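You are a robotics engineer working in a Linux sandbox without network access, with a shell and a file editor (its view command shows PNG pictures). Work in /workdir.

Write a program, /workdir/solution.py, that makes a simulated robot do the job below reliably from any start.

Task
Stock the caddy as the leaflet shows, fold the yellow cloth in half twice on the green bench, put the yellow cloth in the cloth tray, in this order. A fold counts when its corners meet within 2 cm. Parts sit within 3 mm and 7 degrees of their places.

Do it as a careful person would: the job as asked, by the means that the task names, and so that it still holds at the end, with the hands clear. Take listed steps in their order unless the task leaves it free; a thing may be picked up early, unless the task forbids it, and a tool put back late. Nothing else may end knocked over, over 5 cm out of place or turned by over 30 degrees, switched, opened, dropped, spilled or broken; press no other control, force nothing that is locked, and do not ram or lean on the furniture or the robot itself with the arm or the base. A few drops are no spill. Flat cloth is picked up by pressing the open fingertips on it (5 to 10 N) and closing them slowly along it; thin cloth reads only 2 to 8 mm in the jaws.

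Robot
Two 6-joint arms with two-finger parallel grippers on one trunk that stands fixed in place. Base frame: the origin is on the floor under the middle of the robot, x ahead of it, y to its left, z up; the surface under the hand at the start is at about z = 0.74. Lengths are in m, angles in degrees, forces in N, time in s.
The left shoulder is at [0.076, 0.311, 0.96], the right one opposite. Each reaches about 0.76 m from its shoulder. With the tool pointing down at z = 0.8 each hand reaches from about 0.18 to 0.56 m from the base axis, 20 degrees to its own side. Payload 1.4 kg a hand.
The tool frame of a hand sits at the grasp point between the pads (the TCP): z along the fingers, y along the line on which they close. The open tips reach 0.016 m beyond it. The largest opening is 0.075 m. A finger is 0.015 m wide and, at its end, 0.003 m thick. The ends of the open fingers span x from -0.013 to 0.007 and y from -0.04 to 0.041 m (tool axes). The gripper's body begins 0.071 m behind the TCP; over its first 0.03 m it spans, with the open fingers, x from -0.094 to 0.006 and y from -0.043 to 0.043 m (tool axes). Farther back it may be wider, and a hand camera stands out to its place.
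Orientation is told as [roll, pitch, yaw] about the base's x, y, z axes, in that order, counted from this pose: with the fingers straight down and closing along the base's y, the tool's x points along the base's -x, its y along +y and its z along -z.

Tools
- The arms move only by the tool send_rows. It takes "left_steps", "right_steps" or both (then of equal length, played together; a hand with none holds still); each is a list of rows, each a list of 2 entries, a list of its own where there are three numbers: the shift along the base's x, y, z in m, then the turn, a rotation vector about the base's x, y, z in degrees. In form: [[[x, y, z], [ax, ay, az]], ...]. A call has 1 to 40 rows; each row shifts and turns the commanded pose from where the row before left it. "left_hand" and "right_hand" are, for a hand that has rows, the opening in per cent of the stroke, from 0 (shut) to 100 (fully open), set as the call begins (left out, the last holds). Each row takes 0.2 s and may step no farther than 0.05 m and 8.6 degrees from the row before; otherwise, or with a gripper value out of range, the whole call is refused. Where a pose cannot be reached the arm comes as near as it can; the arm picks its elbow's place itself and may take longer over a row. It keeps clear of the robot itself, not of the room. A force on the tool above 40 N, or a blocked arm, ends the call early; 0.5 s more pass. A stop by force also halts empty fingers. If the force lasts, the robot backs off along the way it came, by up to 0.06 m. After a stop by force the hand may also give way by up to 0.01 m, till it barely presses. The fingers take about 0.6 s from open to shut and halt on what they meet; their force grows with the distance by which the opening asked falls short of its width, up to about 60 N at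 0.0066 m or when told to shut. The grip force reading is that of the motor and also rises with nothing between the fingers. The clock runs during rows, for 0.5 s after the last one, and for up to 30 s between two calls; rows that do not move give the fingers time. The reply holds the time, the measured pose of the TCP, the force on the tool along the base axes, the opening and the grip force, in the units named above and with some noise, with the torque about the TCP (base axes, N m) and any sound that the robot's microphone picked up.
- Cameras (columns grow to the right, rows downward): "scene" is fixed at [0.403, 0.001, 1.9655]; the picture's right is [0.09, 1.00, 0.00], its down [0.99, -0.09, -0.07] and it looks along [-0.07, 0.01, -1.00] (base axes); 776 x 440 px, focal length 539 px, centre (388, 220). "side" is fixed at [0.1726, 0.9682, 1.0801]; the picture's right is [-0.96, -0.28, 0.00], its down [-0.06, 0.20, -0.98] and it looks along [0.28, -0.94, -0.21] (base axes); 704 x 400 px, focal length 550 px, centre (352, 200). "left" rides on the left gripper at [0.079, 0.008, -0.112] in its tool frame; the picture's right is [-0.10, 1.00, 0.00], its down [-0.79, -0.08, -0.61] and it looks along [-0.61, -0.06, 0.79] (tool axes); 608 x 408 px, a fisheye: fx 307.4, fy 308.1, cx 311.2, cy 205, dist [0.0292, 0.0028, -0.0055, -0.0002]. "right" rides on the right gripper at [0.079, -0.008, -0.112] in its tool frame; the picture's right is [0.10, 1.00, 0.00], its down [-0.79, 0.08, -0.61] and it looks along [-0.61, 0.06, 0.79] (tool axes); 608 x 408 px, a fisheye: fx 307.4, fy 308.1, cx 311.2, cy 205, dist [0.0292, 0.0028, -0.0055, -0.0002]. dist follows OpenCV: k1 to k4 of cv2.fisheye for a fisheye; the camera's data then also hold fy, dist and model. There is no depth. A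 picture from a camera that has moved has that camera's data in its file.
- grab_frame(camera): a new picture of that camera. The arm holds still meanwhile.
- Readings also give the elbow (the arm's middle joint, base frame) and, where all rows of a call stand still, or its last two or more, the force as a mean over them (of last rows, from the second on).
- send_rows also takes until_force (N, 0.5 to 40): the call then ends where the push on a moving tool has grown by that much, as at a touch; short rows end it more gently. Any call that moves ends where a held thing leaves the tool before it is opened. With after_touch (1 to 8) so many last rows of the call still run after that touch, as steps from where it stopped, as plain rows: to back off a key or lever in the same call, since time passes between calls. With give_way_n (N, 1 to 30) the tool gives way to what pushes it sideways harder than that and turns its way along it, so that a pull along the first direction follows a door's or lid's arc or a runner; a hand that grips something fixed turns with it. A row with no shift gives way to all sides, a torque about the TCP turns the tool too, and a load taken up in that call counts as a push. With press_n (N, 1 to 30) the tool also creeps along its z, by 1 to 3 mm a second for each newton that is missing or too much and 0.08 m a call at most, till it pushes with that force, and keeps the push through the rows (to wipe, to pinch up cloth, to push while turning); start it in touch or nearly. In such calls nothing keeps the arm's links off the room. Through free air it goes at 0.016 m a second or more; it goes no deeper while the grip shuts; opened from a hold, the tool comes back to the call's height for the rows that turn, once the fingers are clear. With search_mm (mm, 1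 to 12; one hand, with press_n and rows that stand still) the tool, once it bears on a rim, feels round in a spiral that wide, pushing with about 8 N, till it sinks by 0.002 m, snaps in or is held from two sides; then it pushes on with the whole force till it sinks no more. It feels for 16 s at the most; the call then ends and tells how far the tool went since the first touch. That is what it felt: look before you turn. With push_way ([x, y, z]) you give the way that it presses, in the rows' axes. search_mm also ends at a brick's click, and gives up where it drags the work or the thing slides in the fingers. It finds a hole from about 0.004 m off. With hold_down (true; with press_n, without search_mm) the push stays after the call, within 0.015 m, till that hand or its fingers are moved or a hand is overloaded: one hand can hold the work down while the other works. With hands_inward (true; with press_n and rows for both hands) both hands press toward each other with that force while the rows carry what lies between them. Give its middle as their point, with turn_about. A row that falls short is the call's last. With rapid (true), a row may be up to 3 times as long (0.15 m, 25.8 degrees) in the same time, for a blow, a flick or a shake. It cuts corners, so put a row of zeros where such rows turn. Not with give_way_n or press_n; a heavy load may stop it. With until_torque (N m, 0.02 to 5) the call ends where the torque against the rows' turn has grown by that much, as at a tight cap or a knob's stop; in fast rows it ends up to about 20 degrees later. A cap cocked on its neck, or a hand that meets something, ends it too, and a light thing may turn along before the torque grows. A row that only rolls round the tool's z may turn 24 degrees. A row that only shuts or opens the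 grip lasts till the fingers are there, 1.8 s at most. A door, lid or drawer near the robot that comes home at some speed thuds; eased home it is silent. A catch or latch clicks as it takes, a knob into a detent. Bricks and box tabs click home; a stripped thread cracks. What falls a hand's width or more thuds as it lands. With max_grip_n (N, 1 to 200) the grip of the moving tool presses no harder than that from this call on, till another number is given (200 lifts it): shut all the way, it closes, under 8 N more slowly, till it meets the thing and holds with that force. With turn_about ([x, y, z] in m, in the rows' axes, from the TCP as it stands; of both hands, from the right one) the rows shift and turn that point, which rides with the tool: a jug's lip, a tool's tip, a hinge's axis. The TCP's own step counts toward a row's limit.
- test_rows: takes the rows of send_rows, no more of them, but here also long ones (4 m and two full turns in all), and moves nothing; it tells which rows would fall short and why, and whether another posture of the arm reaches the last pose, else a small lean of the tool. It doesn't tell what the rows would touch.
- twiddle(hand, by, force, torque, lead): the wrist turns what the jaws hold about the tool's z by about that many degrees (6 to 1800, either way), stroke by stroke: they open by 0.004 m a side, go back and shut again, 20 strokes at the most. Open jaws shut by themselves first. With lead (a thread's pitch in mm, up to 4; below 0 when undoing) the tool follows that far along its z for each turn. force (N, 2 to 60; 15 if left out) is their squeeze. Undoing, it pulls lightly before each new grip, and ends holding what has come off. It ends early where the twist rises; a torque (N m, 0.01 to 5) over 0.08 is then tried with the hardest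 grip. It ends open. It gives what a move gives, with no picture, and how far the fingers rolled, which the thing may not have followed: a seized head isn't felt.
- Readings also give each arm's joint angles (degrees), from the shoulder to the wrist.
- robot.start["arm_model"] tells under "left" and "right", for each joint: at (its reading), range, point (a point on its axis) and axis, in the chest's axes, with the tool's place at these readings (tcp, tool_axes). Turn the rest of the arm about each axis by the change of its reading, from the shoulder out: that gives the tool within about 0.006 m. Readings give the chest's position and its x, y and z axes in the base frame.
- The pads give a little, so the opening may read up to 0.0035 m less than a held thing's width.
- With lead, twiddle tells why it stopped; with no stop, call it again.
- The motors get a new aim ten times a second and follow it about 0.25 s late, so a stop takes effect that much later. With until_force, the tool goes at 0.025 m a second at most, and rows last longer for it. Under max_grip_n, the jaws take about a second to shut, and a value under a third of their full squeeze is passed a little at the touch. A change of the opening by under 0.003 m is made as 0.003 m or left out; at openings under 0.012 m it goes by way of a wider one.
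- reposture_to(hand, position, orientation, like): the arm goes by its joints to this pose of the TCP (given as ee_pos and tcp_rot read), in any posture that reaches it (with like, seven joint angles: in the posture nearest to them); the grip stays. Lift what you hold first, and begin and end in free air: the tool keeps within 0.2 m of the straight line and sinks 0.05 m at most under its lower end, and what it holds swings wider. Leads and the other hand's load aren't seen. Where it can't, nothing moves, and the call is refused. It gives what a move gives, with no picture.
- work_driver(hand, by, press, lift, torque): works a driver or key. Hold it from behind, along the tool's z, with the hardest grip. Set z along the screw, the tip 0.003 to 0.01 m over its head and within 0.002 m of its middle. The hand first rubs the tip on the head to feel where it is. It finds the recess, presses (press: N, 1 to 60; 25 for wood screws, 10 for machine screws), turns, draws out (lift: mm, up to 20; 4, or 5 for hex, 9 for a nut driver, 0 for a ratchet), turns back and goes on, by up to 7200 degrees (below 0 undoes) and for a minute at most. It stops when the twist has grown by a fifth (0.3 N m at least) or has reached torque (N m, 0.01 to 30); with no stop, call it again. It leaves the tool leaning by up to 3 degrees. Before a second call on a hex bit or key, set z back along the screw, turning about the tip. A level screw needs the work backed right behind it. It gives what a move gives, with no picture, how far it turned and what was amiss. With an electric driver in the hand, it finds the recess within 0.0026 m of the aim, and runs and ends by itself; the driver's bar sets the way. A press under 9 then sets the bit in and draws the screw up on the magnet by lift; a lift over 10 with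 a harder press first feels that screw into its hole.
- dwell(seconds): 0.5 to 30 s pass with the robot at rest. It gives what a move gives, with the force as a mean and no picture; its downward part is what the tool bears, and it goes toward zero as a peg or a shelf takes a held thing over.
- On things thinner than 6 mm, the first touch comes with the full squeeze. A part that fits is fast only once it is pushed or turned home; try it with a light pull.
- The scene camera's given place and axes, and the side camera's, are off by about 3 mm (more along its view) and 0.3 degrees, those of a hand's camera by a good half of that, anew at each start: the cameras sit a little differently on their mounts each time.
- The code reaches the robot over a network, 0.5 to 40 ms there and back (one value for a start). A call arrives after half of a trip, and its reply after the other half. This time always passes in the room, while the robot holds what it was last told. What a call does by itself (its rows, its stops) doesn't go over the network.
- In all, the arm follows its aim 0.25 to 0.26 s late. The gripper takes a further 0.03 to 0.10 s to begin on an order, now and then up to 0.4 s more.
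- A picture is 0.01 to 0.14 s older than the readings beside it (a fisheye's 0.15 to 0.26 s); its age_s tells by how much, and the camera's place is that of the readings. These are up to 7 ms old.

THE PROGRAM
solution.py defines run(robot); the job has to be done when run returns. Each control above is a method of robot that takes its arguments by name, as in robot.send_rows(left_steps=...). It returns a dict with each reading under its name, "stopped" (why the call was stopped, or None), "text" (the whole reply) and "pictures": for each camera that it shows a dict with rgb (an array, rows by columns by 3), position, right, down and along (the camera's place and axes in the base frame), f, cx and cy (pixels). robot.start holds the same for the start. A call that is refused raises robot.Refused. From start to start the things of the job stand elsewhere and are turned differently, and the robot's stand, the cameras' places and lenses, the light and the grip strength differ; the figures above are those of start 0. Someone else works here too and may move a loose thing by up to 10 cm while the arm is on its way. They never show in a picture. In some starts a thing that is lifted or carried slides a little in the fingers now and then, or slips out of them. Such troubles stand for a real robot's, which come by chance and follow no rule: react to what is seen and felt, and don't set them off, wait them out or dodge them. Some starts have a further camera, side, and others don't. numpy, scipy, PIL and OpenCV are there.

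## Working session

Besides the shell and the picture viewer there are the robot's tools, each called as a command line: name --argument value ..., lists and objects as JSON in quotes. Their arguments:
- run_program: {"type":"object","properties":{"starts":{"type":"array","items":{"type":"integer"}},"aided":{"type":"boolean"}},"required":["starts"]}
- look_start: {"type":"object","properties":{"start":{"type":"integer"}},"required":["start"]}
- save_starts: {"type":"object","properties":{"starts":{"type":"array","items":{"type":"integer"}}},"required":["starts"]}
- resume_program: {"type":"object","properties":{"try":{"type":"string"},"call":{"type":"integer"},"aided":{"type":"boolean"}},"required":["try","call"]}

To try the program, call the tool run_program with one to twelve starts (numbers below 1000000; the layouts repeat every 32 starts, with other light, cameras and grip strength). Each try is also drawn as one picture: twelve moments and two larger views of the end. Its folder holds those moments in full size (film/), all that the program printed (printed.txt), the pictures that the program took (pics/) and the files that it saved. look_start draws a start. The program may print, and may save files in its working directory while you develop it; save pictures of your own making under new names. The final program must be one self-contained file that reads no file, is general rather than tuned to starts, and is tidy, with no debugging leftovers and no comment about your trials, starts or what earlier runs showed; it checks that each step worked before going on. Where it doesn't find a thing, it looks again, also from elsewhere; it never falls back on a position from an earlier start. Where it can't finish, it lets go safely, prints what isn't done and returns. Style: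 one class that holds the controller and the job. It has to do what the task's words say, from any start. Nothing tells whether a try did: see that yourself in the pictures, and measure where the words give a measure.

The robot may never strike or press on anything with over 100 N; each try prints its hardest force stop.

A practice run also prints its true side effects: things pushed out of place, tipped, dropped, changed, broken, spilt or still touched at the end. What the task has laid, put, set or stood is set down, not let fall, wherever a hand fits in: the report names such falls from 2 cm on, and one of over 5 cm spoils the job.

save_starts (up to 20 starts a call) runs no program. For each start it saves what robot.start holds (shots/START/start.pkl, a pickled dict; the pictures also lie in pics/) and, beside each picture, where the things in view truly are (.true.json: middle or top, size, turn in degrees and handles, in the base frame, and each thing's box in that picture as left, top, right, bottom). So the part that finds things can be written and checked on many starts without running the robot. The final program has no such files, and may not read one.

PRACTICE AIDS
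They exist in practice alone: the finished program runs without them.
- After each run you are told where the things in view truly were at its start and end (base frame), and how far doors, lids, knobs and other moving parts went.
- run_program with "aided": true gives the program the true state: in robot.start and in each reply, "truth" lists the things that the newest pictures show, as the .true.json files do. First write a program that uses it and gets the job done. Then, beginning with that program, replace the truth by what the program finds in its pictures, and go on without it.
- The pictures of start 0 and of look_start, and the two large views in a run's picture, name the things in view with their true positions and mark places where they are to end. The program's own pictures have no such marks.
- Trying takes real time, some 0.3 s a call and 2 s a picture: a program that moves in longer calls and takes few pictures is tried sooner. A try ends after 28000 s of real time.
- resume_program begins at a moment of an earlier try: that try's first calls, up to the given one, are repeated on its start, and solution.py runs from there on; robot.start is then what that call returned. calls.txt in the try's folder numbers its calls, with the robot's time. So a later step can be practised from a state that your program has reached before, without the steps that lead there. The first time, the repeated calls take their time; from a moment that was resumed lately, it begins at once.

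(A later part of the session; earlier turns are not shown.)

```bash
cd /workdir/src; wc -l *.py; cat build.sh; cat c_core.py
```

```text
   413 a_geometry.py
   315 b_vision.py
   396 c_core.py
   364 d_caddy.py
   446 e_cloth.py
    33 f_main.py
  1967 total
#!/bin/bash
cd /workdir/src; cat a_*.py b_*.py c_*.py d_*.py e_*.py f_*.py > ../dev/main.py
if [ $# = 0 ]; then grep -vE '^\s*self\.(say|cl)\(' ../dev/main.py | sed 's/ and not self.redo()//' > ../solution.py
else cat ../dev/main.py $(for f in "$@"; do echo ../dev/$f; done) > ../solution.py; fi


# ---------------------------------------------------------------- the job

# The usual sizes and standard deviations of an arm's errors: joint offsets, play, sag for each m of lever,
# what wanders with the posture, and the twist of the camera on its mount.
ARM_ERRORS = np.array([[0, -1.55, 1.3, 0, 0, 0], [0.2, 0.1, 0.1, 0.1, 0.15, 0.2], [0, 3, -3.3, 5.5, 3, 0], [0] * 6, [0] * 6]) * DEG
ARM_DOUBT = np.array([[0.4 * DEG] * 6, [0.15 * DEG] * 5 + [0.4 * DEG], [0.01 * DEG] + [1.2 * DEG] * 2 + [3 * DEG] * 3,
                      [0.2 * DEG] * 6, [1.5 * MM] * 3 + [0.2 * DEG] * 3])
# The large offsets come in sets that turn the hand but hardly move its fingertips.
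HAND_TURNS = np.array([[0, 2.0, -2.2, 2.8, 0, 0], [-0.7, 0, 0, 0, 1.7, 0], [-0.3, 0, 0, 0, 0, 2.5]]) * DEG
SCENE_DOUBT = np.array([3 * MM, 3 * MM, 6 * MM] + [0.3 * DEG] * 3)
HAND_WEIGHT_AT = np.array([-0.035, 0.0, -0.1])
SHEET = 0.296
TIP = np.array([0.006, 0.0, FINGER_TIP])
SIDE = {"left": 1, "right": -1}
WORK_PLACE = np.array([0.42, -0.04])
# By the number of folds made: how high the cloth's corners stand in mm, and where in its frame the hands press to slide it.
CORNER_HEIGHTS = ((2, 2, 2, 2), (10, 10, 4, 4), (14, 14, 9, 9))
PRESS_SPOTS = (((-0.08, 0.11, 0), (-0.08, -0.11, 0)), ((-0.105, 0.03, 0), (0.105, -0.025, 0)))
P = dict(lean=0.6, pace=0.004, entry=((4.5, 18, 1), (4.5, 6, 1), (4, -2, 1), (-3, -4.5, 1), (-4, -7, 0.85), (-3.5, -10, 0.4), (-1.5, -13, 0)),
         swing=1.0, still=0.1, size=0.06, bar=0.08, pad=0.001, w=(0.046, 0.075), f=(10, 12), g=(5, 5, 15), firm=(200, 200), pull=(3.5, 3.5), stretch=(0.008, 0.006), tent=((0.016, 0.016), (0.024, 0.028)), lift=((0.005, 0.005), (0.007, 0.007)), redo=0, least=(0.0008, 0.0008),
         low=0.008, hang=0.16, sweep=(0.08, 0.08, 0.06), roll=(45, 45), spot=-0.10, spread=(0.03, 0.03),
         inset=((0.014, 0.014), (0.015, 0.024)), tilts=(((15, 22, 30, 38),) * 2, ((35,), (35,))), slide=(6, 6, 6), rel=0.025,
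         scoop=8, over=0.006, deep=0.034, roll3=(30, 15), rub=4, arm=0.105, past=0.016, high=0.05, span=0.06, tow=0.012)
SOCKET_PLAY = 1.35 * MM
STILL = [[0.0] * 3] * 2
# Grasps as (the fingers' tilt against the item's axis in degrees, how far the TCP stays off that axis in mm).
UPRIGHT_GRASPS = [(tilt, 0) for tilt in (10, 0, 16, 22, 28, 32, 36, 40, 44, 48, 54)]
LYING_GRASPS = [(tilt, back) for back in (2, 6, 10, 14) for tilt in (58, 64, -50, -56, 90, -90)]


class Job:
    """Moves the arms, keeps track of the things, and does the steps of the job.

    A step that goes wrong raises RuntimeError; the loop round it looks again and tries anew.
    """

    def __init__(self, robot):
        self.robot = robot
        sizes = {"scene": 6, **dict.fromkeys(HANDS, ARM_DOUBT.size), **dict.fromkeys(KINDS, 6), "cloth": 12}
        ends = np.cumsum(list(sizes.values()))
        self.slot = {name: slice(end - size, end) for (name, size), end in zip(sizes.items(), ends)}
        self.errors = np.zeros(ends[-1])
        self.doubt = np.diag(np.r_[SCENE_DOUBT, ARM_DOUBT.ravel(), ARM_DOUBT.ravel(), np.zeros(6 * len(KINDS) + 12)] ** 2)
        pictures = robot.start["pictures"]
        self.scene_pose = camera_pose(pictures["scene"])
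        self.tone = dict.fromkeys(("scene", *HANDS), np.array([-0.2, -0.18, 4.6], np.float32))
        self.arms, self.things, self.leaflet, self.view, self.overview = {}, {}, None, None, None
        self.setbacks, self.bad_grasps = dict.fromkeys(ITEMS, 0), []
        self.cloth, self.cloth_yaw, self.folds, self.ground = None, 0.0, 0, TABLE
        for hand in HANDS:
            tool = read_tool(robot.start, hand)
            q = inverse(hand, tool)
            self.arms[hand] = Bag(q=q, aim=tool, way=np.zeros(6), slack=np.zeros(6), opening=STROKE,
                                  mount=inv(tool) @ camera_pose(pictures[hand]))
            self.errors[self.slot[hand]] = ARM_ERRORS.ravel()
            self.doubt[self.slot[hand], self.slot[hand]][:6, :6] += HAND_TURNS.T @ HAND_TURNS
            self.note_joints(hand, q)

    # ---- where things are

    def link_error(self, hand, errors, slack, lever):
        offset, play, sag, wander, _ = errors[self.slot[hand]].reshape(5, 6)
        return offset - play * slack + sag * lever + wander

    def joints(self, hand, errors=None):
        """The true joint angles of an arm."""
        arm = self.arms[hand]
        return arm.q + self.link_error(hand, self.errors if errors is None else errors, arm.slack, arm.lever)

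    def frame(self, name, errors=None):
        """The true pose of a hand's tool or of a thing; None is the base."""
        errors = self.errors if errors is None else errors
        if name is None:
            return np.eye(4)
        if name in HANDS:
            return forward(name, self.joints(name, errors))
        thing = self.things[name]
        return self.frame(thing.parent, errors) @ thing.local @ nudge(errors[self.slot[name]])

    def eye(self, camera, errors=None):
        errors = self.errors if errors is None else errors
        mounted = self.scene_pose if camera == "scene" else self.frame(camera, errors) @ self.arms[camera].mount
        return mounted @ nudge(errors[self.slot[camera]][-6:])

    def sensitivity(self, function, *names):
        """How the pose that function makes of the errors twists with each one that bears on the names."""
        columns, names = set(), list(names)
        for name in filter(None, names):
            columns.update(range(len(self.errors))[self.slot[name]])
            names += [self.things[name].parent] if name in self.things else []
        now, matrix = function(self.errors), np.zeros((6, len(self.errors)))
        for column in columns:
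            step = inv(now) @ function(self.errors + 1e-6 * (np.arange(len(self.errors)) == column))
            matrix[:, column] = step[[0, 1, 2, 2, 0, 1], [3, 3, 3, 1, 2, 0]] / 1e-6
        return matrix

    def enter(self, name, parent, frame, doubt):
        """Starts afresh on a thing that is at about this pose."""
        slot = self.slot[name]
        self.things[name] = Bag(parent=parent, local=inv(self.frame(parent)) @ frame, squash=np.eye(4))
        self.errors[slot] = self.doubt[slot] = self.doubt[:, slot] = 0
        self.doubt[slot, slot] = doubt

    def loosen(self, name, doubt):
        self.doubt[self.slot[name], self.slot[name]] += doubt

    def bodies(self, *but):
        return [(KINDS[name], self.frame(name)) for name in self.things if name not in but]

    def children(self, parent):
        return [name for name, thing in self.things.items() if thing.parent == parent]

    # ---- looking

    def fit(self, name, frame, extra):
        """Fits a thing to the newest picture, starting from a pose that is in further doubt by extra."""
        def relative(errors):
            return inv(self.eye(view.camera, errors)) @ self.frame(name, errors)

        kind, view, thing = KINDS[name], self.view, self.things[name]
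        thing.local, self.errors[self.slot[name]] = thing.local @ nudge(self.errors[self.slot[name]]), 0
        view.pose = self.eye(view.camera)
        sight = apply(inv(frame), view.pose[:3, 3]) - kind.middle
        if norm(project(view, apply(frame, kind.middle)) - view.centre) > 420 or view.camera in HANDS and norm(sight) > 0.42:
            return None
        matrix = self.sensitivity(relative, view.camera, name)
        blur = 0.3 * norm(sight) / view.focal[0]
        flaw = np.diag([blur ** 2] * 3 + [(blur / kind.reach) ** 2] * 3)
        flaw[:3, :3] += np.outer(sight, sight) * (2 * blur / kind.reach + P["size"] * (thing.parent == "left")) ** 2
        prior = matrix @ self.doubt @ matrix.T + extra + flaw
        fit = register(view, kind, frame @ thing.squash, prior, self.bodies(name))
        return fit and Bag(**vars(fit), start=frame, extra=extra, matrix=matrix, prior=prior, flaw=flaw, relative=relative)

    def accept(self, name, fit):
        """Learns from a fit if it convinces."""
        thing = self.things[name]
        if not convincing(fit, 0.2 if thing.parent == "left" else 0.33) or fit.surprise > 6:
            self.view.missed |= {name} if fit and fit.share > 0.3 else set()
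            return
        thing.local = inv(self.frame(thing.parent)) @ fit.start
        self.loosen(name, fit.extra)
        gain, found = self.doubt @ fit.matrix.T @ inv(fit.prior), fit.relative(self.errors) @ nudge(fit.twist)
        self.errors += gain @ fit.twist
        self.errors += gain @ (difference(fit.relative(self.errors), found) - fit.flaw @ inv(fit.prior) @ fit.twist)
        self.doubt -= gain @ (fit.prior - fit.covariance) @ gain.T
        self.doubt = (self.doubt + self.doubt.T) / 2
        self.view.seen[name], self.view.pose = fit, self.eye(self.view.camera)

    def learn(self, miss, noise, *names):
        """Learns that a length, which miss makes of the errors, is about zero. False if that cannot be."""
        slope = self.sensitivity(lambda errors: pose((miss(errors), 0, 0)), *names)[0]
        spread = slope @ self.doubt @ slope + noise ** 2
        if miss(self.errors) ** 2 > 16 * spread:
            return False
        gain = self.doubt @ slope / spread
        self.errors -= gain * miss(self.errors)
        self.doubt -= np.outer(gain, gain) * spread
        return True

    def take_picture(self, camera):
        """Takes a picture. One from a hand is older than its readings, so it is taken anew while the arm still sways."""
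        for _ in range(4):
            picture = self.robot.grab_frame(camera=camera)["pictures"][camera]
            if camera not in HANDS:
                break
            before, tool = forward(camera, self.arms[camera].q), camera_pose(picture) @ inv(self.arms[camera].mount)
            self.note_joints(camera, inverse(camera, tool))
            if norm((tool - before)[:3, 3]) < 1.5 * MM:
                break
            self.note_reply(self.robot.dwell(seconds=0.5))
        view = self.view = view_of(picture, self.tone[camera])
        self.tone[camera], view.pose, view.camera, view.seen, view.missed = view.tone, self.eye(camera), camera, {}, set()
        hulls = [self.leaflet] if camera == "scene" and self.leaflet is not None else []
        for hand, arm in self.arms.items():
            if hand == camera:
                view.shade = 0.8
                own = hand_hulls(arm.gap)
                hulls += [apply(self.frame(hand), hull) for hull in own[:1] + own[len(HAND_BOXES):]]
            else:
                hulls += arm_hulls(hand, self.joints(hand), arm.gap)
        mask_out(view, hulls)

    def look(self, camera):
        """Takes a picture and measures the known things in it. Gives the names of those seen."""
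        self.take_picture(camera)
        for name in KINDS:
            if name in self.children(camera):
                self.measure_held(name)
            elif name in self.things and self.things[name].parent != "left":
                self.measure(name)
        return set(self.view.seen)

    def measure(self, name):
        frame = self.frame(name)
        self.accept(name, self.fit(name, frame, resting_doubt(frame, 0.25 * MM, 0.1 * DEG, tipping=0)))

    def held(self, name):
        """The left tool's pose in the frame of an item."""
        return inv(self.frame(name)) @ self.frame("left")

    def sliding_doubt(self, name, slide, swing):
        """The covariance of the twist of a held item that may have slid down the pads and swung between them."""
        grasp, up = self.held(name), self.frame(name)[2, :3]
        hinges = grasp[:3, 1] * swing, np.cross(grasp[:3, 1], UP) * swing * 0.1 * ITEMS[name].round
        twists = np.array([np.r_[slide * way, 0, 0, 0] for way in (up, 0.15 * np.cross(up, grasp[:3, 1]), 0.05 * grasp[:3, 1])]
                          + [np.r_[np.cross(grasp[:3, 3], hinge), hinge] for hinge in hinges])
        return twists.T @ twists

    def measure_held(self, name):
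        """Measures the item in the left hand. It counts as slid or, after a touch, as swung only if that fits clearly better."""
        def merit(fit):
            return (fit.edges + fit.quality) / 2 if fit and fit.surprise < 6 else 0

        frame, tool, thing = self.frame(name), self.frame("left"), self.things[name]
        best = self.fit(name, frame, self.sliding_doubt(name, P["still"] * MM, P["still"] * DEG))
        bar = max(merit(best) + P["bar"], 0.75 * thing.quality)
        if merit(best) < (thing.quality - 0.03 if thing.quality else 0.58):
            guesses = [(drop, 0, self.sliding_doubt(name, 4 * MM, 1.5 * DEG)) for drop in (0, 9, 18, 28, 40)]
            guesses += [(0, swing, self.sliding_doubt(name, MM, 6 * DEG)) for swing in (8, -8, 16, -16, 26, -26) if thing.touched]
            for drop, swing, doubt in guesses:
                fit = self.fit(name, shifted(tool @ pose(rotation=rot_y(swing * DEG)) @ inv(tool) @ frame, -drop * MM * UP), doubt)
                if convincing(fit, 0.2) and merit(fit) - 0.002 * (drop + abs(swing)) > bar:
                    self.say("SLID", drop, swing, fit.twist * (1000, 1000, 1000, 57, 57, 57), "%.2f %.2f %.2f" % (thing.quality, merit(best), merit(fit)))
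                    best, bar = fit, merit(fit) - 0.002 * (drop + abs(swing))
        self.accept(name, best)
        if name in self.view.seen:
            thing.quality = max(thing.quality, merit(best))

    def find(self, name, within=None, lying=False, better_than=0.0):
        """Searches the newest picture for a thing on the bench: everywhere, or within a distance of its last place."""
        step = (8 if name in ("caddy", "tray") else 5) * MM
        if within is not None:
            places = apply(self.frame(name), KINDS[name].middle)[:2] + lattice(*[np.arange(-within, within, step)] * 2)
        else:
            places = lattice(np.arange(0.18, 0.82, step), np.arange(-0.78 if name == "tray" else -0.2, 0.75, step))
        if self.leaflet is not None:
            foot = (self.leaflet[1] - self.leaflet[0])[:2]
            along, behind = ((places - self.leaflet[:2, :2].mean(0)) @ rot_z(bearing(foot))[:2, :2]).T
            places = places[(behind < -0.01) | (abs(along) > norm(foot) / 2 + 0.02)]
        fit = detect(self.view, KINDS[name], places, self.bodies(name, *self.children(name)), lying)
        if fit is None or fit.quality < better_than:
            return False
        yaw = 0 if KINDS[name].round and not lying else 5 * DEG
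        self.enter(name, None, fit.pose, resting_doubt(fit.pose, 10 * MM, yaw))
        self.measure(name)
        return True

    # ---- moving

    def note_joints(self, hand, q, turned_at=None):
        """Takes in a new reading of the motors; turned_at is where each one last set out in its present way."""
        arm, wander = self.arms[hand], self.slot[hand].start + 18 + np.arange(6)
        play = np.maximum(self.errors[self.slot[hand]][6:12], 0.1 * DEG)
        since, slack = turned_at or (arm.q, arm.slack)
        kept = np.exp(-norm(q - arm.q) / (30 * DEG))
        self.errors[wander] *= kept
        self.doubt[wander] *= kept
        self.doubt[:, wander] *= kept
        self.doubt[wander, wander] += (1 - kept ** 2) * ARM_DOUBT[3] ** 2 + (0.05 * DEG) ** 2
        arm.q, arm.slack = q, np.clip(slack + (q - since) / play, -1, 1)
        arm.lever = -levers(hand, q, HAND_WEIGHT_AT)[:, 2]
        arm.gap = getattr(arm, "gap", STROKE)

    def note_reply(self, reply, turned_at=None):
        for hand, arm in self.arms.items():
            self.note_joints(hand, inverse(hand, read_tool(reply, hand)), (turned_at or {}).get(hand))
            arm.gap, arm.force = reply[hand + "_finger_gap"], np.array(reply[hand + "_ft_force"])

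    def take_aim(self, hand):
        """Makes the commanded pose, which is unknown at first and after a stop, the present one."""
        arm = self.arms[hand]
        arm.aim = forward(hand, arm.q)
        angles = Rotation.from_matrix(arm.aim[:3, :3] @ FINGERS_DOWN).as_euler("xyz", degrees=True)
        try:
            self.note_reply(self.robot.reposture_to(hand=hand, position=arm.aim[:3, 3].tolist(), orientation=angles.tolist()))
        except self.robot.Refused:
            pass

    def send(self, rows, turned_at=None, fumbling=False, **options):
        """Plays rows, given for each hand. A call that ends early is a setback, unless fumbling fingers just lose touch."""
        for first in range(0, len(next(iter(rows.values()))), 40):
            reply = self.robot.send_rows(**{hand + "_steps": steps[first:first + 40] for hand, steps in rows.items()},
                                         **options)
            short = np.array(re.findall(r"short by ([\d.]+) m and ([\d.]+) degrees", reply["text"]), float)
            if reply["stopped"] or "out of reach" in reply["text"]:
                self.note_reply(reply)
                for hand in rows:
                    self.take_aim(hand)
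                if fumbling and "left the tool" in (reply["stopped"] or ""):
                    return
                if reply["stopped"] or not short.size or (short > (0.008, 6)).any():
                    raise RuntimeError(reply["stopped"] or "a pose is out of reach")
                return
        self.note_reply(reply, turned_at)

    def follow(self, paths, pace=0.04, push=None, pushing=False, settle=1, **options):
        """Moves the hands together through equally many true joint angles, by at most pace in a row, and eases them to rest.

        The commands lead the joints by their friction and play. push gives the force that each
        hand's fingertips are to bear on something at the end or, with pushing, all along.
        """
        aims, turned_at = {}, {}
        for hand, path in paths.items():
            arm, before = self.arms[hand], self.joints(hand)
            since, slack, aims[hand] = arm.q.copy(), arm.slack.copy(), [arm.aim]
            for q in path:
                way = np.clip(arm.way + (q - before) / (0.08 * DEG), -1, 1)
                motors = q - self.link_error(hand, self.errors, way, -levers(hand, q, HAND_WEIGHT_AT)[:, 2])
                turning = (way * arm.way < 0) & (q is not path[0])
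                since[turning], slack[turning] = (before - q + motors)[turning], arm.way[turning]
                arm.way, before = way, q
                lead = JOINT_LAG * way
                if push is not None and (pushing or q is path[-1]):
                    lead = lead + levers(hand, q, TIP) @ push[hand] / JOINT_STIFFNESS
                aims[hand].append(forward(hand, motors + lead))
            arm.aim, turned_at[hand] = aims[hand][-1], (since, slack)
        sweeps = np.max([abs(np.diff([inverse(hand, aim) for aim in aims[hand]], axis=0))[:, :4].max(1) for hand in paths], 0)
        rows = {hand: [] for hand in paths}
        for k, sweep in enumerate(sweeps):
            steps = {hand: row_between(aims[hand][k], aims[hand][k + 1]) for hand in paths}
            joint_pace = min(5 * DEG + sweeps[k + 1:].sum() / 3, 10 * DEG)
            count = int(max(max(norm(shift) / pace, norm(spin) / 8, sweep / joint_pace) for shift, spin in steps.values())) + 1
            for hand, step in steps.items():
                rows[hand] += [(step / count).tolist()] * count
        self.send({hand: steps + [STILL] * settle for hand, steps in rows.items()}, turned_at, **options)

    def move(self, goals, **options):
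        """Moves the hands straight to true poses."""
        count = int(max(norm(goal[:3, 3] - self.frame(hand)[:3, 3]) for hand, goal in goals.items()) / 0.03) + 1
        self.follow({hand: straight(hand, self.frame(hand), goal, count) for hand, goal in goals.items()}, **options)

    def grip(self, openings, force=200, rows=2, **options):
        for hand, opening in openings.items():
            self.arms[hand].opening = min(opening, STROKE)
        self.send({hand: [STILL] * rows for hand in openings}, max_grip_n=force, **options,
                  **{hand + "_hand": 100 * self.arms[hand].opening / STROKE for hand in openings})

    def obstacles(self, *but):
        """Points on everything that stands on the bench."""
        points = [apply(self.frame(name), KINDS[name].points) for name, thing in self.things.items()
                  if name not in but and thing.parent not in HANDS]
        if self.leaflet is not None:
            points += [midpoints(low, high, 0.02) for low, high in
                       zip(np.linspace(*self.leaflet[:2], 22), np.linspace(*self.leaflet[2:], 22))]
        return np.concatenate(points + [np.zeros((1, 3))])

    def room(self, hand, tool, obstacles):
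        """The clearance of a hand, and of what it carries, at a pose."""
        near = obstacles[norm(obstacles - tool[:3, 3], axis=1) < 0.22]
        gaps = [hand_distance(apply(inv(tool), near), self.arms[hand].gap).min(initial=1),
                apply(tool, hand_corners(self.arms[hand].gap))[:, 2].min() - TABLE]
        for name in self.children(hand):
            carried = tool @ inv(self.frame(hand)) @ self.frame(name)
            gaps += [distance(KINDS[name].shape, apply(inv(carried), near)).min(initial=1),
                     apply(carried, KINDS[name].points)[:, 2].min() - TABLE]
        return min(gaps)

    def way_to(self, hand, goal):
        """Joint angles up from here, across as low as is clear of the things, and down to the goal."""
        start, obstacles, best = self.frame(hand), self.obstacles(), None
        for height in np.arange(min(start[2, 3], goal[2, 3]), 1.06, 0.02):
            ends = [shifted(end, max(height - end[2, 3], 0) * UP) for end in (start, goal)]
            first, last = (inverse(hand, end) for end in ends)
            across = np.linspace(first, last, int(abs(last - first).max() / (5 * DEG)) + 2)
            tools = [forward(hand, q) for q in across]
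            spare = min(min(self.room(hand, tool, obstacles) - 0.022, body_margin(hand, tool) + 0.005) for tool in tools)
            if best is None or spare > best[0]:
                rise = straight(hand, start, ends[0]) if height > start[2, 3] else []
                descent = straight(hand, ends[1], goal) if height > goal[2, 3] else []
                best = spare, rise + list(across[1:]) + descent
            if spare > 0:
                break
        return best[1]

    def travel(self, goals):
        """Takes the hands to true poses over everything that stands in between."""
        paths = {hand: self.way_to(hand, goal) for hand, goal in goals.items()}
        count = max(len(path) for path in paths.values())
        self.follow({hand: path + [path[-1].copy() for _ in range(count - len(path))] for hand, path in paths.items()})

    def park(self, *hands):
        """Draws the hands back beside the shoulders: out of the scene camera's way, yet clear of the wall on the right."""
        headings = {"left": 80 * DEG, "right": -52 * DEG}
        self.travel({hand: pose(SHOULDER[hand] + 0.23 * heading_vector(headings[hand]) + 0.02 * UP,
                                leaning(headings[hand], 10 * DEG)) for hand in hands})

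    def peer(self, hand, place, side=0.0):
        """Looks at a place on the bench from above, with the fingers just beyond it and out of the way."""
        toward = place - SHOULDER[hand]
        tilt, short = (np.interp(norm(toward[:2]), (0.42, 0.62), span) for span in ((10 * DEG, 30 * DEG), (0.03, 0.12)))
        heading = bearing(toward) + side
        position = SHOULDER[hand] + np.clip(norm(toward[:2]) - short, 0.25, 0.55) * heading_vector(heading) - 0.04 * UP
        self.travel({hand: pose(position, leaning(heading, tilt))})
        return self.look(hand)
```

```bash
cd /workdir/src; cat e_cloth.py
```

```text
    # ---- seeing the cloth
    # Its corners are numbered anticlockwise, and edge k runs from corner k to the next. Edge 0 is the newest fold;
    # of the flat cloth, the edge on the right. The cloth's frame lies in its middle, with its x along edge 0.

    def corners(self, errors=None):
        return self.cloth + (self.errors if errors is None else errors)[self.slot["cloth"]].reshape(4, 3)

    def place_cloth(self, corners, doubt):
        """Starts afresh on corners that are about here."""
        slot, self.cloth = self.slot["cloth"], corners
        self.errors[slot] = self.doubt[slot] = self.doubt[:, slot] = 0
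        self.doubt[slot, slot] = np.diag([doubt ** 2, doubt ** 2, 0] * 4)

    @staticmethod
    def edge_frame(corners, edge, corner):
        """A frame at one of an edge's corners, with its x pointing off the cloth."""
        return pose(corners[corner], rot_z(bearing(corners[(edge + 1) % 4] - corners[edge]) - np.pi / 2))

    def cloth_frame(self, corners):
        """The cloth's frame, whose y is the line of the next fold, and half of its spans."""
        right, left = corners[:2].mean(0), corners[2:].mean(0)
        across = unit((left - right) * (1, 1, 0) if self.folds != 1 else np.cross(UP, corners[2] - corners[3]))
        half = np.array([norm(corners[2] - corners[3]), (left - right) @ across]) / 2
        return pose(np.r_[(left - half[1] * across)[:2], TABLE], rot_z(bearing(across) - np.pi / 2)), half

    def cloth_outline(self):
        """The points of the cloth's outline that are in clear view in the newest picture, and their normals."""
        mask_out(self.view, [apply(frame, lattice(*np.c_[-kind.half, kind.half], (0, kind.height))) for kind, frame in self.bodies("tray")])
        patch = cloth_patch(self.view)
        return np.zeros((2, 0, 3)) if patch is None else (patch.rim[patch.free], patch.normals[patch.free])

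    def sight_cloth(self):
        """Learns from the cloth's outline near its corners in the newest picture. Gives the (corner, edge) pairs seen."""
        def offsets(errors, rays):
            eye = self.eye(camera, errors)
            rays = rays @ eye[:3, :3].T
            points = eye[:3, 3] + rays * (level - eye[2, 3]) / rays[..., 2:]
            return apply(inv(self.edge_frame(self.corners(errors), edge, corner)), points)

        camera, seen, (points, normals) = self.view.camera, set(), self.cloth_outline()
        rays = apply(inv(self.view.pose), points)
        for span, corner, way in itertools.product(((0.045, 0.09), (0.006, 0.045)), range(4), (1, -1)):
            edge = (corner - (way < 0)) % 4
            frame, thickness = self.edge_frame(self.corners(), edge, corner), self.cloth[corner, 2] - self.ground
            beyond, _, above = apply(inv(frame), self.view.pose[:3, 3])
            level = self.ground + (thickness if beyond < 0 else 0.5 * MM)
            out, along, _ = offsets(self.errors, rays).T
            piece = np.flatnonzero((normals @ frame[:3, 0] > 0.85) & (way * along > span[0]) & (way * along < span[1]) & (abs(out) < 0.07))
            if len(piece) < 6:
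                continue
            piece = piece[abs(out[piece] - np.sort(out[piece])[len(piece) // 2]) < 4 * MM]
            ray = rays[piece].mean(0)
            noise = 0.3 * thickness * (1 + abs(beyond) / above) + 0.04 * abs(along[piece].mean()) + 0.5 * norm(ray) / self.view.focal[0]
            if len(piece) >= 6 and self.learn(lambda errors: offsets(errors, ray)[0], noise, camera, "cloth"):
                seen.add((corner, edge))
        self.say("SIGHT", camera, len(seen), *(self.corners()[:, :2] * 1000))
        return seen

    def survey_cloth(self):
        for _ in range(3):
            self.look_from_above()
            patch = cloth_patch(self.view)
            if patch is not None:
                options = [np.roll(corners_of(patch), k, 0) for k in range(4)]
                corners = min(options, key=lambda option: abs(wrap(bearing(option[1] - option[0]) - self.cloth_yaw)))
                self.place_cloth(corners + np.outer(self.ground - TABLE + MM * np.array(CORNER_HEIGHTS[self.folds]), UP), 0.02)
                self.sight_cloth()
                return self.corners()
        raise RuntimeError("the cloth is nowhere to be seen")

    # ---- planning the cloth's moves

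    def bench_cost(self):
        """A function that tells how badly the cloth would lie on a rectangle, given by its frame and half its spans."""
        floor, things = room_map(self.overview, "bench", "yellow"), cKDTree(self.obstacles()[:, :2])

        def cost(frame, half):
            points = apply(frame, lattice(*np.linspace(-half, half, 11).T, [0]))
            room = min(floor(points).min() + 0.015, things.query(points[:, :2])[0].min())
            return (max(0.02 - room, 0) / 0.008) ** 2

        return cost

    @staticmethod
    def between(start, end, share):
        return pose(start[:3, 3] + share * (end - start)[:3, 3], blend(start, end, share)[:3, :3])

    @staticmethod
    def fingertips(place, heading, tilt, roll=0.0):
        """The tool's pose with the tips of its leaning fingers at a place."""
        return pose(place, leaning(heading, tilt) @ rot_z(-roll)) @ pose(-TIP)

    @staticmethod
    def course_strain(hand, tools, obstacles, opening=0.04):
        """The mean strain of poses near the bench. To press there, an arm must be neither stretched nor close to the body."""
        strain = 0
        for tool in tools:
            spare = body_margin(hand, tool) - 0.012, inverse(hand, tool)[2] - JOINT_LOW[2]
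            if min(spare) <= 0 or strain == np.inf:
                return np.inf
            strain += strain_of(hand, shifted(tool, 8 * MM * UP), opening, obstacles) + (0.01 / spare[0]) ** 2 + (14 * DEG / spare[1]) ** 2
        return strain / len(tools)

    def fold_grasp(self, hand, tilt, half_width):
        """A tool's pose in the fold's frame: at one end of the fold, leaning in along it, and closing across it."""
        return self.fingertips((0, SIDE[hand] * (half_width - P["inset"][self.folds][hand == "right"]), 0), -SIDE[hand] * np.pi / 2, tilt)

    @staticmethod
    def laying(end, sweep, roll):
        """A fold's poses from hanging to lying at end, with the cloth trailing along its x.

        The hanging edge is first swept along the bench, which draws all layers taut.
        """
        heights = np.r_[P["hang"], 0.147, 0.135, np.linspace(0.122, P["low"], 7)]
        trails = np.interp(heights, (P["low"], 0.122, 0.147), (0, 0.11, 0.11 + sweep))
        return [end @ pose((trail, 0, height), rot_y(-roll * (1 - 2 * height))) for trail, height in zip(trails, heights)]

    def plan_fold(self, fold, half, cost, obstacles):
        """The easiest way to pinch the cloth along the fold and lay it down near by."""
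        ends, best = [], Bag(strain=np.inf)
        for back, aside in itertools.product(np.arange(0, 0.19, 0.02), np.arange(-0.04, 0.05, 0.02)):
            end = fold @ pose((-back, aside, 0))
            lying = end @ pose((SHEET / 4, 0, 0))
            ends.append((cost(lying, np.array([SHEET / 4 + 0.01, half[1]])) + (norm(lying[:2, 3] - WORK_PLACE) / 0.08) ** 2, end))
        pinching = {hand: {tilt * DEG: k / 4 + self.course_strain(hand, [fold @ self.fold_grasp(hand, tilt * DEG, half[1])], obstacles)
                           for k, tilt in enumerate(P["tilts"][self.folds][hand == "right"])} for hand in HANDS}
        least = sum(min(strains.values()) for strains in pinching.values())
        for strain, end in sorted(ends, key=lambda option: option[0])[:16]:
            if strain + least >= best.strain:
                break
            tilts, laying = {}, self.laying(end, P["sweep"][self.folds], P["roll"][self.folds] * DEG)
            for hand in HANDS:
                strains = {tilt: first + self.course_strain(hand, [frame @ self.fold_grasp(hand, tilt, half[1]) for frame in laying[::9]], obstacles, 0.02)
                           for tilt, first in pinching[hand].items() if first < np.inf}
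                tilts[hand] = min(strains, key=strains.get)
                strain += strains[tilts[hand]]
            if strain < best.strain:
                best = Bag(strain=strain, tilts=tilts, end=end, laying=laying)
        best.strain += cost(fold, half)
        return best

    def plan_slide(self, start, half, cost, obstacles):
        """The best way to slide the cloth, under two pressing hands, to where it is easy to fold."""
        ends, best = [], Bag(strain=np.inf)
        for x, y, yaw in itertools.product(np.arange(-0.06, 0.07, 0.02), np.arange(-0.1, 0.11, 0.02), (-20, -10, 0, 10, 20)):
            end = pose((*(WORK_PLACE + (x, y)), TABLE), rot_z(yaw * DEG))
            effort = norm(difference(start, end) / (0.2, 0.2, 1, 1, 1, 1.5)) ** 2 + 0.2 * cost(self.between(start, end, 0.6), half)
            ends.append((effort + cost(end, half) + (np.hypot(x, y) / 0.08) ** 2 + (yaw / 20) ** 2, effort, end))
        spots = np.array(PRESS_SPOTS[1] if self.folds else ((P["spot"], 0.11, 0), (P["spot"], -0.11, 0)))
        spots = spots * (-1 if self.folds and start[1, 0] > 0.3 else 1, 1, 1)
        for _, strain, end in sorted(ends, key=lambda option: option[0])[:20]:
            strain += self.plan_fold(end, half, cost, obstacles).strain
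            if strain >= best.strain:
                continue
            shares, options = np.linspace(0, 1, 9), {hand: [] for hand in HANDS}
            for hand, spot in zip(HANDS, spots):
                places = [apply(self.between(start, end, share), spot * (1 + P["spread"][self.folds] * share)) for share in shares]
                headings = np.array([bearing(place - SHOULDER[hand]) for place in places])
                rolls = difference(start, end)[5] * shares - headings
                for tilt, offset in itertools.product((10, 20, 30, 38), (0, -35, 35)):
                    tools = [self.fingertips(place, heading, tilt * DEG, roll - rolls[[0, -1]].mean() + offset * DEG)
                             for place, heading, roll in zip(places, headings, rolls)]
                    options[hand].append((self.course_strain(hand, tools[::4], obstacles, 0), tools))
                options[hand] = sorted(options[hand], key=lambda option: option[0])[:4]
            for (first, left), (second, right) in itertools.product(*options.values()):
                total = strain + 0.3 * (first + second)
                if total < best.strain:
                    total += (0.03 / max(min(map(hands_apart, left[::2], right[::2])) - 0.015, 1e-4)) ** 2
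                if total < best.strain:
                    best = Bag(strain=total, tools={"left": left, "right": right}, opening=0, end=end)
        return best

    # ---- handling the cloth

    def rise(self, hands, height=0.06):
        self.move({hand: shifted(self.frame(hand), height * UP) for hand in hands}, pace=0.02)

    def carry(self, tools, **options):
        """Moves the hands together through lists of poses."""
        self.follow({hand: [inverse(hand, tool) for tool in tools[hand]] for hand in tools}, **options)

    def close_in(self, goals):
        """Brings the hands down near to their goals, a function of the cloth's place, which they refine by looking."""
        def above(height):
            return {hand: shifted(tool, height * UP) for hand, tool in goals().items()}

        self.travel(above(0.1))
        for height in (0.05, 0.015):
            for hand in goals():
                self.look(hand)
                self.sight_cloth()
            self.move(above(height), pace=0.02)
        for hand in goals():
            self.look(hand)
            self.sight_cloth()

    def press(self, goals, push):
        """Lowers the fingertips onto the cloth, and only then bears down on it."""
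        self.carry({hand: [shifted(tool, 4 * MM * UP), tool, tool] for hand, tool in goals.items()}, pace=0.008, push=push, settle=2)

    def slide_cloth(self, slide):
        push = dict.fromkeys(slide.tools, -P["slide"][self.folds] * UP)
        self.grip(dict.fromkeys(slide.tools, slide.opening))
        self.travel({hand: shifted(tools[0], 0.04 * UP) for hand, tools in slide.tools.items()})
        self.press({hand: tools[0] for hand, tools in slide.tools.items()}, push)
        self.carry({hand: tools[1:] for hand, tools in slide.tools.items()}, pace=0.012, push=push, pushing=True)
        self.rise(slide.tools)

    def pinch(self, goals, width):
        """Presses on the cloth, draws it up between the fingers, eases off and grips it. False if a grip is too thin."""
        stage, apart = self.folds, dict.fromkeys(HANDS, P["w"][self.folds])
        self.grip(apart)
        self.close_in(goals)
        tools, down = goals(), dict.fromkeys(HANDS, -P["f"][stage] * UP)
        self.press(tools, down)
        frame, half = self.cloth_frame(self.corners())
        tools = {hand: shifted(tools[hand], SIDE[hand] * max(width - half[1], 0) * frame[:3, 1]) for hand in HANDS}
        self.move(tools, push={hand: down[hand] + SIDE[hand] * P["pull"][stage] * frame[:3, 1] for hand in HANDS}, pace=0.006)
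        self.cl("touch")
        for hand in HANDS:
            self.learn(lambda errors: apply(self.frame(hand, errors), TIP)[2] - TABLE - (1.1 + 1.5 * stage) * MM, MM, hand)
        self.grip(dict(zip(HANDS, P["tent"][stage])), force=P["g"][stage], rows=12, fumbling=True)
        self.cl("tent")
        self.move({hand: shifted(self.frame(hand), (TABLE + lift - apply(self.frame(hand), TIP)[2]) * UP)
                   for hand, lift in zip(HANDS, P["lift"][stage])}, settle=2, fumbling=True)
        self.say("RELIEF", *["%.1f" % (apply(self.frame(hand), TIP)[2] * 1000 - 740) for hand in HANDS])
        self.cl("eased")
        self.grip(dict.fromkeys(HANDS, 0), force=P["g"][stage], rows=5, fumbling=True)
        self.cl("soft")
        self.grip(dict.fromkeys(HANDS, 0), force=P["firm"][stage], fumbling=True)
        self.say("PINCH", *["%s soft 0 firm %.1f %s" % (hand, self.arms[hand].gap * 1000, self.arms[hand].force) for hand in HANDS])
        self.cl("pinched", *HANDS)
        return self.arms["left"].gap > P["least"][stage] and self.arms["right"].gap > P["least"][0] and not self.redo()

    def unpinch(self):
        """Undoes a pinch: the fingers press again and smooth the cloth out as they open."""
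        self.grip(dict(zip(HANDS, P["tent"][self.folds])), rows=3)
        self.move({hand: shifted(self.frame(hand), (TABLE - apply(self.frame(hand), TIP)[2]) * UP) for hand in HANDS},
                  push=dict.fromkeys(HANDS, -P["f"][self.folds] / 2 * UP), settle=2)
        self.grip(dict.fromkeys(HANDS, P["w"][self.folds] + 4 * MM), rows=4)
        self.rise(HANDS, 0.05)
        self.cl("undone", *HANDS)

    def make_room(self):
        """Slides the cloth to where both hands can fold it, and gives the plan for that."""
        for attempt in range(4):
            (frame, half), cost, obstacles = self.cloth_frame(self.survey_cloth()), self.bench_cost(), self.obstacles()
            self.cl("survey")
            plan = self.plan_fold(frame, half, cost, obstacles)
            self.say("HERE %.1f" % plan.strain, frame[:2, 3] * 1000, round(bearing(frame[:, 0]) / DEG), half * 2000)
            if plan.strain < (6 if self.folds else 14) + 2 * attempt or attempt == 3:
                break
            slide = self.plan_slide(frame, half, cost, obstacles)
            if slide.strain >= plan.strain - 2:
                break
            self.say("SLIDE %.1f" % slide.strain, slide.end[:2, 3] * 1000, round(bearing(slide.end[:, 0]) / DEG))
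            self.slide_cloth(slide)
            self.cloth_yaw = bearing(slide.end[:, 0])
        if plan.strain == np.inf:
            raise RuntimeError("there is no room to fold the cloth")
        self.say("PLAN %.1f" % plan.strain, plan.end[:2, 3] * 1000, [round(t / DEG) for t in plan.tilts.values()])
        return plan

    def fold(self):
        """Pinches the cloth at both ends of its midline, lifts it till both halves hang, and lays it down sideways."""
        def goals():
            frame, half = self.cloth_frame(self.corners())
            return {hand: frame @ self.fold_grasp(hand, tilt, half[1]) for hand, tilt in plan.tilts.items()}

        def take(frames, stretch, **options):
            self.carry({hand: [frame @ self.fold_grasp(hand, tilt, width + stretch) for frame in frames] for hand, tilt in plan.tilts.items()}, **options)

        plan, stretch = self.make_room(), P["stretch"][self.folds]
        for last in (False, False, True):
            if self.pinch(goals, 0 if self.folds else SHEET / 2) or last:
                break
            self.unpinch()
            self.place_cloth(self.corners(), 6 * MM)
        fold, half = self.cloth_frame(self.corners())
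        width, path = half[1] if self.folds else SHEET / 2, plan.laying
        top = shifted(fold, P["hang"] * UP)
        take([shifted(fold, 0.015 * UP)], stretch, pace=0.008)
        take([blend(fold, top, share) for share in np.linspace(0.4, 1, 5)], stretch, pace=0.025)
        take([blend(top, path[0], share) for share in np.linspace(0.125, 1, 8)], stretch, pace=0.025, settle=3)
        self.cl("lifted", *HANDS)
        take(path, stretch, pace=0.015)
        take(path[-1:], 0, pace=0.01)
        self.cl("laid", *HANDS)
        self.grip(dict.fromkeys(HANDS, P["rel"]), rows=3)
        self.move({hand: self.frame(hand) @ pose(-0.04 * UP) for hand in HANDS}, pace=0.015)
        self.rise(HANDS, 0.05)
        self.folds, self.cloth_yaw = self.folds + 1, bearing(plan.end[:, 0]) - np.pi / 2

    def spans(self):
        """Surveys the cloth and gives its two spans, the longer one first."""
        return np.sort(2 * self.cloth_frame(self.survey_cloth())[1])[::-1]

    def fold_cloth(self):
        self.survey_cloth()
        places = [self.corners().mean(0)] + [self.frame(name)[:3, 3] for name in self.things if name == "tray"]
        for place, side in itertools.product(places[::-1], (-0.25, 0.25)):
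            self.peer("right", place, side)
            self.sight_cloth()
        for _ in range(5):
            self.attempt(self.fold)
            spans = self.spans()
            self.say("SPANS", spans * 1000)
            self.folds = int((spans < 0.75 * SHEET).sum())
            if self.folds == 2:
                break
        if spans[0] > SHEET / 2 + 0.03:
            raise RuntimeError("its corners do not meet")

    # ---- towing the cloth into the tray

    def tow_hold(self):
        """A frame at the corner where both folds meet, with its x along the cloth's diagonal."""
        corners = self.corners() * (1, 1, 0) + TABLE * UP
        return pose(corners[1], rot_z(bearing(unit(corners[0] - corners[1]) + unit(corners[2] - corners[1]))))

    @staticmethod
    def run_up(askew):
        """How far from the tray's middle the cloth's must be, this far off its diagonal, to leave room for a finger."""
        return P["arm"] + 0.032 + TRAY.half[0] / np.cos(np.pi / 4 - abs(askew))

    @staticmethod
    def scooping(opening, depth):
        """The place of the fingertips in a fold's frame, with one of them this far in on top of the cloth."""
        return pose((depth, 0, P["over"]), rot_y(-P["scoop"] * DEG)) @ pose((-opening / 2, 0, 0))

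    def plan_towing(self, middle, obstacles):
        """The easiest way to take the fold at the back of the frame middle, and to tow the cloth straight into the tray."""
        tray, best = self.frame("tray"), Bag(strain=np.inf)
        hold, way = middle @ pose((-P["arm"], 0, 0)), (tray - middle)[:3, 3] * (1, 1, 0)
        skew, askew = wrap(bearing(-way) - bearing(middle[:, 0])), wrap(bearing(way) - bearing(tray[:, 0]) + np.pi / 4, np.pi / 2)
        if norm(way) < self.run_up(askew) - 0.012 or abs(skew) > 12 * DEG:
            return best
        start, end = apply(hold, (P["deep"], 0, 0)), middle[:3, 3] + way + (P["arm"] - P["deep"] + P["past"]) * unit(way)
        length = norm(end - start)
        gone = np.r_[0.005, 0.015, np.linspace(0.03, length - 0.03, 8), length - 0.012, length]
        heights = np.interp(gone, (0, 0.03, length - 0.03, length - 0.012, length), (0.01, P["high"], P["high"], 0.03, 0.014))
        for heading, tilt in itertools.product((np.pi / 2, -np.pi / 2), (0, 12, 24, 36)):
            grasp = pose(-9 * MM * np.cos(tilt * DEG) * heading_vector(heading)) @ self.fingertips((0, 0, 0), heading, tilt * DEG)
            first = self.course_strain("right", [hold @ self.scooping(0.04, P["deep"]) @ grasp], obstacles)
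            for k, roll in enumerate(P["roll3"]):
                strain = first + (tilt / 35) ** 2 + k
                if strain < best.strain:
                    tools = [pose(start + far * unit(end - start) + height * UP, hold[:3, :3] @ rot_z(skew * min(far / 0.06, 1))
                                  @ rot_y(-np.interp(far, (0, 0.03), (P["scoop"], roll)) * DEG)) @ grasp for far, height in zip(gone, heights)]
                    strain += self.course_strain("right", tools[::-3], obstacles, 0.02)
                if strain < best.strain:
                    best = Bag(strain=strain, grasp=grasp, tools=tools, yaw=bearing(-way),
                               info=(round(skew / DEG), round(askew / DEG), round(norm(way) * 1000), round(heading), tilt, roll))
        best.strain += (skew / (4 * DEG)) ** 2 + (askew / (16 * DEG)) ** 2
        return best

    def plan_launch(self, start, cost, obstacles):
        """The best way to slide the folded cloth, under the open right hand, to where it can be towed from."""
        tray, half, best = self.frame("tray"), np.full(2, SHEET / 4), Bag(strain=np.inf)
        for quarter, askew in itertools.product(range(4), (0, -10, 10, -20, 20, -28, 28)):
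            end = pose(np.r_[tray[:2, 3], TABLE], rot_z(bearing(tray[:, 0]) + (90 * quarter + askew + 45) * DEG))
            end = end @ pose((self.run_up(askew * DEG), 0, 0))
            frames = [self.between(start, end, share) for share in np.linspace(0, 1, 9)]
            strain = norm(difference(start, end) / (0.2, 0.2, 1, 1, 1, 1.5)) ** 2 + (askew / 16) ** 2
            costs = [cost(frame @ pose(rotation=rot_z(np.pi / 4)), half) for frame in frames[2::2]]
            strain += max(costs[:-1]) / 2 + costs[-1]
            if strain < best.strain:
                strain += self.plan_towing(end, obstacles).strain - (askew / 16) ** 2
            for heading, tilt in itertools.product(range(0, 360, 30), (5, 16, 27, 38)):
                if strain < best.strain:
                    tools = [frame @ self.fingertips(6 * MM * UP, heading * DEG, tilt * DEG) for frame in frames]
                    total = strain + 0.3 * self.course_strain("right", tools[::-2], obstacles, P["span"]) + (tilt / 40) ** 2
                    if total < best.strain:
                        best = Bag(strain=total, tools={"right": tools}, opening=P["span"], end=end, info=(quarter, askew, heading, tilt))
        return best

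    def line_up(self):
        """Slides the folded cloth to where it can be towed into the tray, and gives the plan for that."""
        for attempt in range(4):
            self.survey_cloth()
            self.cl("LAUNCH" if attempt else "FOLD2")
            middle, obstacles = self.tow_hold() @ pose((P["arm"], 0, 0)), self.obstacles()
            plan = self.plan_towing(middle, obstacles)
            self.say("HERE %.1f" % plan.strain, middle[:2, 3] * 1000, round(bearing(middle[:, 0]) / DEG))
            if plan.strain < 6 + 2 * attempt or attempt == 3:
                break
            slide = self.plan_launch(middle, self.bench_cost(), obstacles)
            if slide.strain >= plan.strain - 1:
                break
            self.say("SLIDE %.1f" % slide.strain, slide.end[:2, 3] * 1000, round(bearing(slide.end[:, 0]) / DEG), slide.info)
            self.slide_cloth(slide)
            self.cloth_yaw += bearing(slide.end[:, 0]) - bearing(middle[:, 0])
        if plan.strain == np.inf:
            raise RuntimeError("there is no way to the tray")
        self.say("PLAN3 %.1f" % plan.strain, plan.info)
        return plan

    def scoop(self, grasp):
        """Grips the first fold: one finger stays on top of the cloth while the other slides in against the fold."""
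        for depth in P["deep"] + np.array([0, 0.007, 0.014]):
            openings = np.linspace(depth + 0.016, 0.012, 5)
            self.grip({"right": openings[0]})
            self.close_in(lambda: {"right": self.tow_hold() @ self.scooping(openings[0], depth) @ grasp})
            tools = [self.tow_hold() @ self.scooping(opening, depth) @ grasp for opening in openings]
            self.press({"right": tools[0]}, {"right": -P["rub"] * UP})
            self.cl("touch", "right")
            push = {"right": P["rub"] * (0.5 * self.tow_hold()[:3, 0] - UP)}
            for tool, opening in zip(tools[1:], openings[1:]):
                self.carry({"right": [tool]}, push=push, pushing=True, fumbling=True, max_grip_n=P["g"][2], right_hand=100 * opening / STROKE)
            self.grip({"right": 0}, force=P["g"][2], rows=4, fumbling=True)
            self.grip({"right": 0}, fumbling=True)
            self.say("PINCH %.1f" % (self.arms["right"].gap * 1000))
            self.cl("pinched", "right")
            if self.arms["right"].gap > 1.2 * MM:
                return
            self.grip({"right": 0.03})
            self.rise(["right"], 0.04)
        raise RuntimeError("the fingers do not get hold of the folded cloth")

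    def tow(self):
        """Tows the folded cloth straight over the tray's rim, which keeps its layers together."""
        plan, tray = self.line_up(), self.frame("tray")
        self.scoop(plan.grasp)
        if "tray" not in self.look("scene") and self.find("tray", 0.14) and norm((self.frame("tray") - tray)[:2, 3]) > 0.015:
            raise RuntimeError("the tray has been moved")
        self.carry({"right": plan.tools}, pace=P["tow"])
        self.grip({"right": 0.03}, rows=3)
        self.move({"right": self.frame("right") @ pose(-0.04 * UP)}, pace=0.015)
        self.rise(["right"], 0.05)
        self.ground, self.cloth_yaw = TABLE + 4 * MM, plan.yaw

    def stow_cloth(self):
        if self.folds < 2:
            raise RuntimeError("it is not folded")
        if "tray" not in self.things:
            self.search_for("tray")
        for _ in range(3):
            self.attempt(self.tow)
            inside = abs(apply(inv(self.frame("tray")), self.survey_cloth())[:, :2]) - TRAY.half
            self.cl("TRAY")
            self.say("INSIDE", inside.max() * 1000)
            if inside.mean(0).max() < 0:
                break
        if inside.max() > 0:
            raise RuntimeError("it is not wholly inside")
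```

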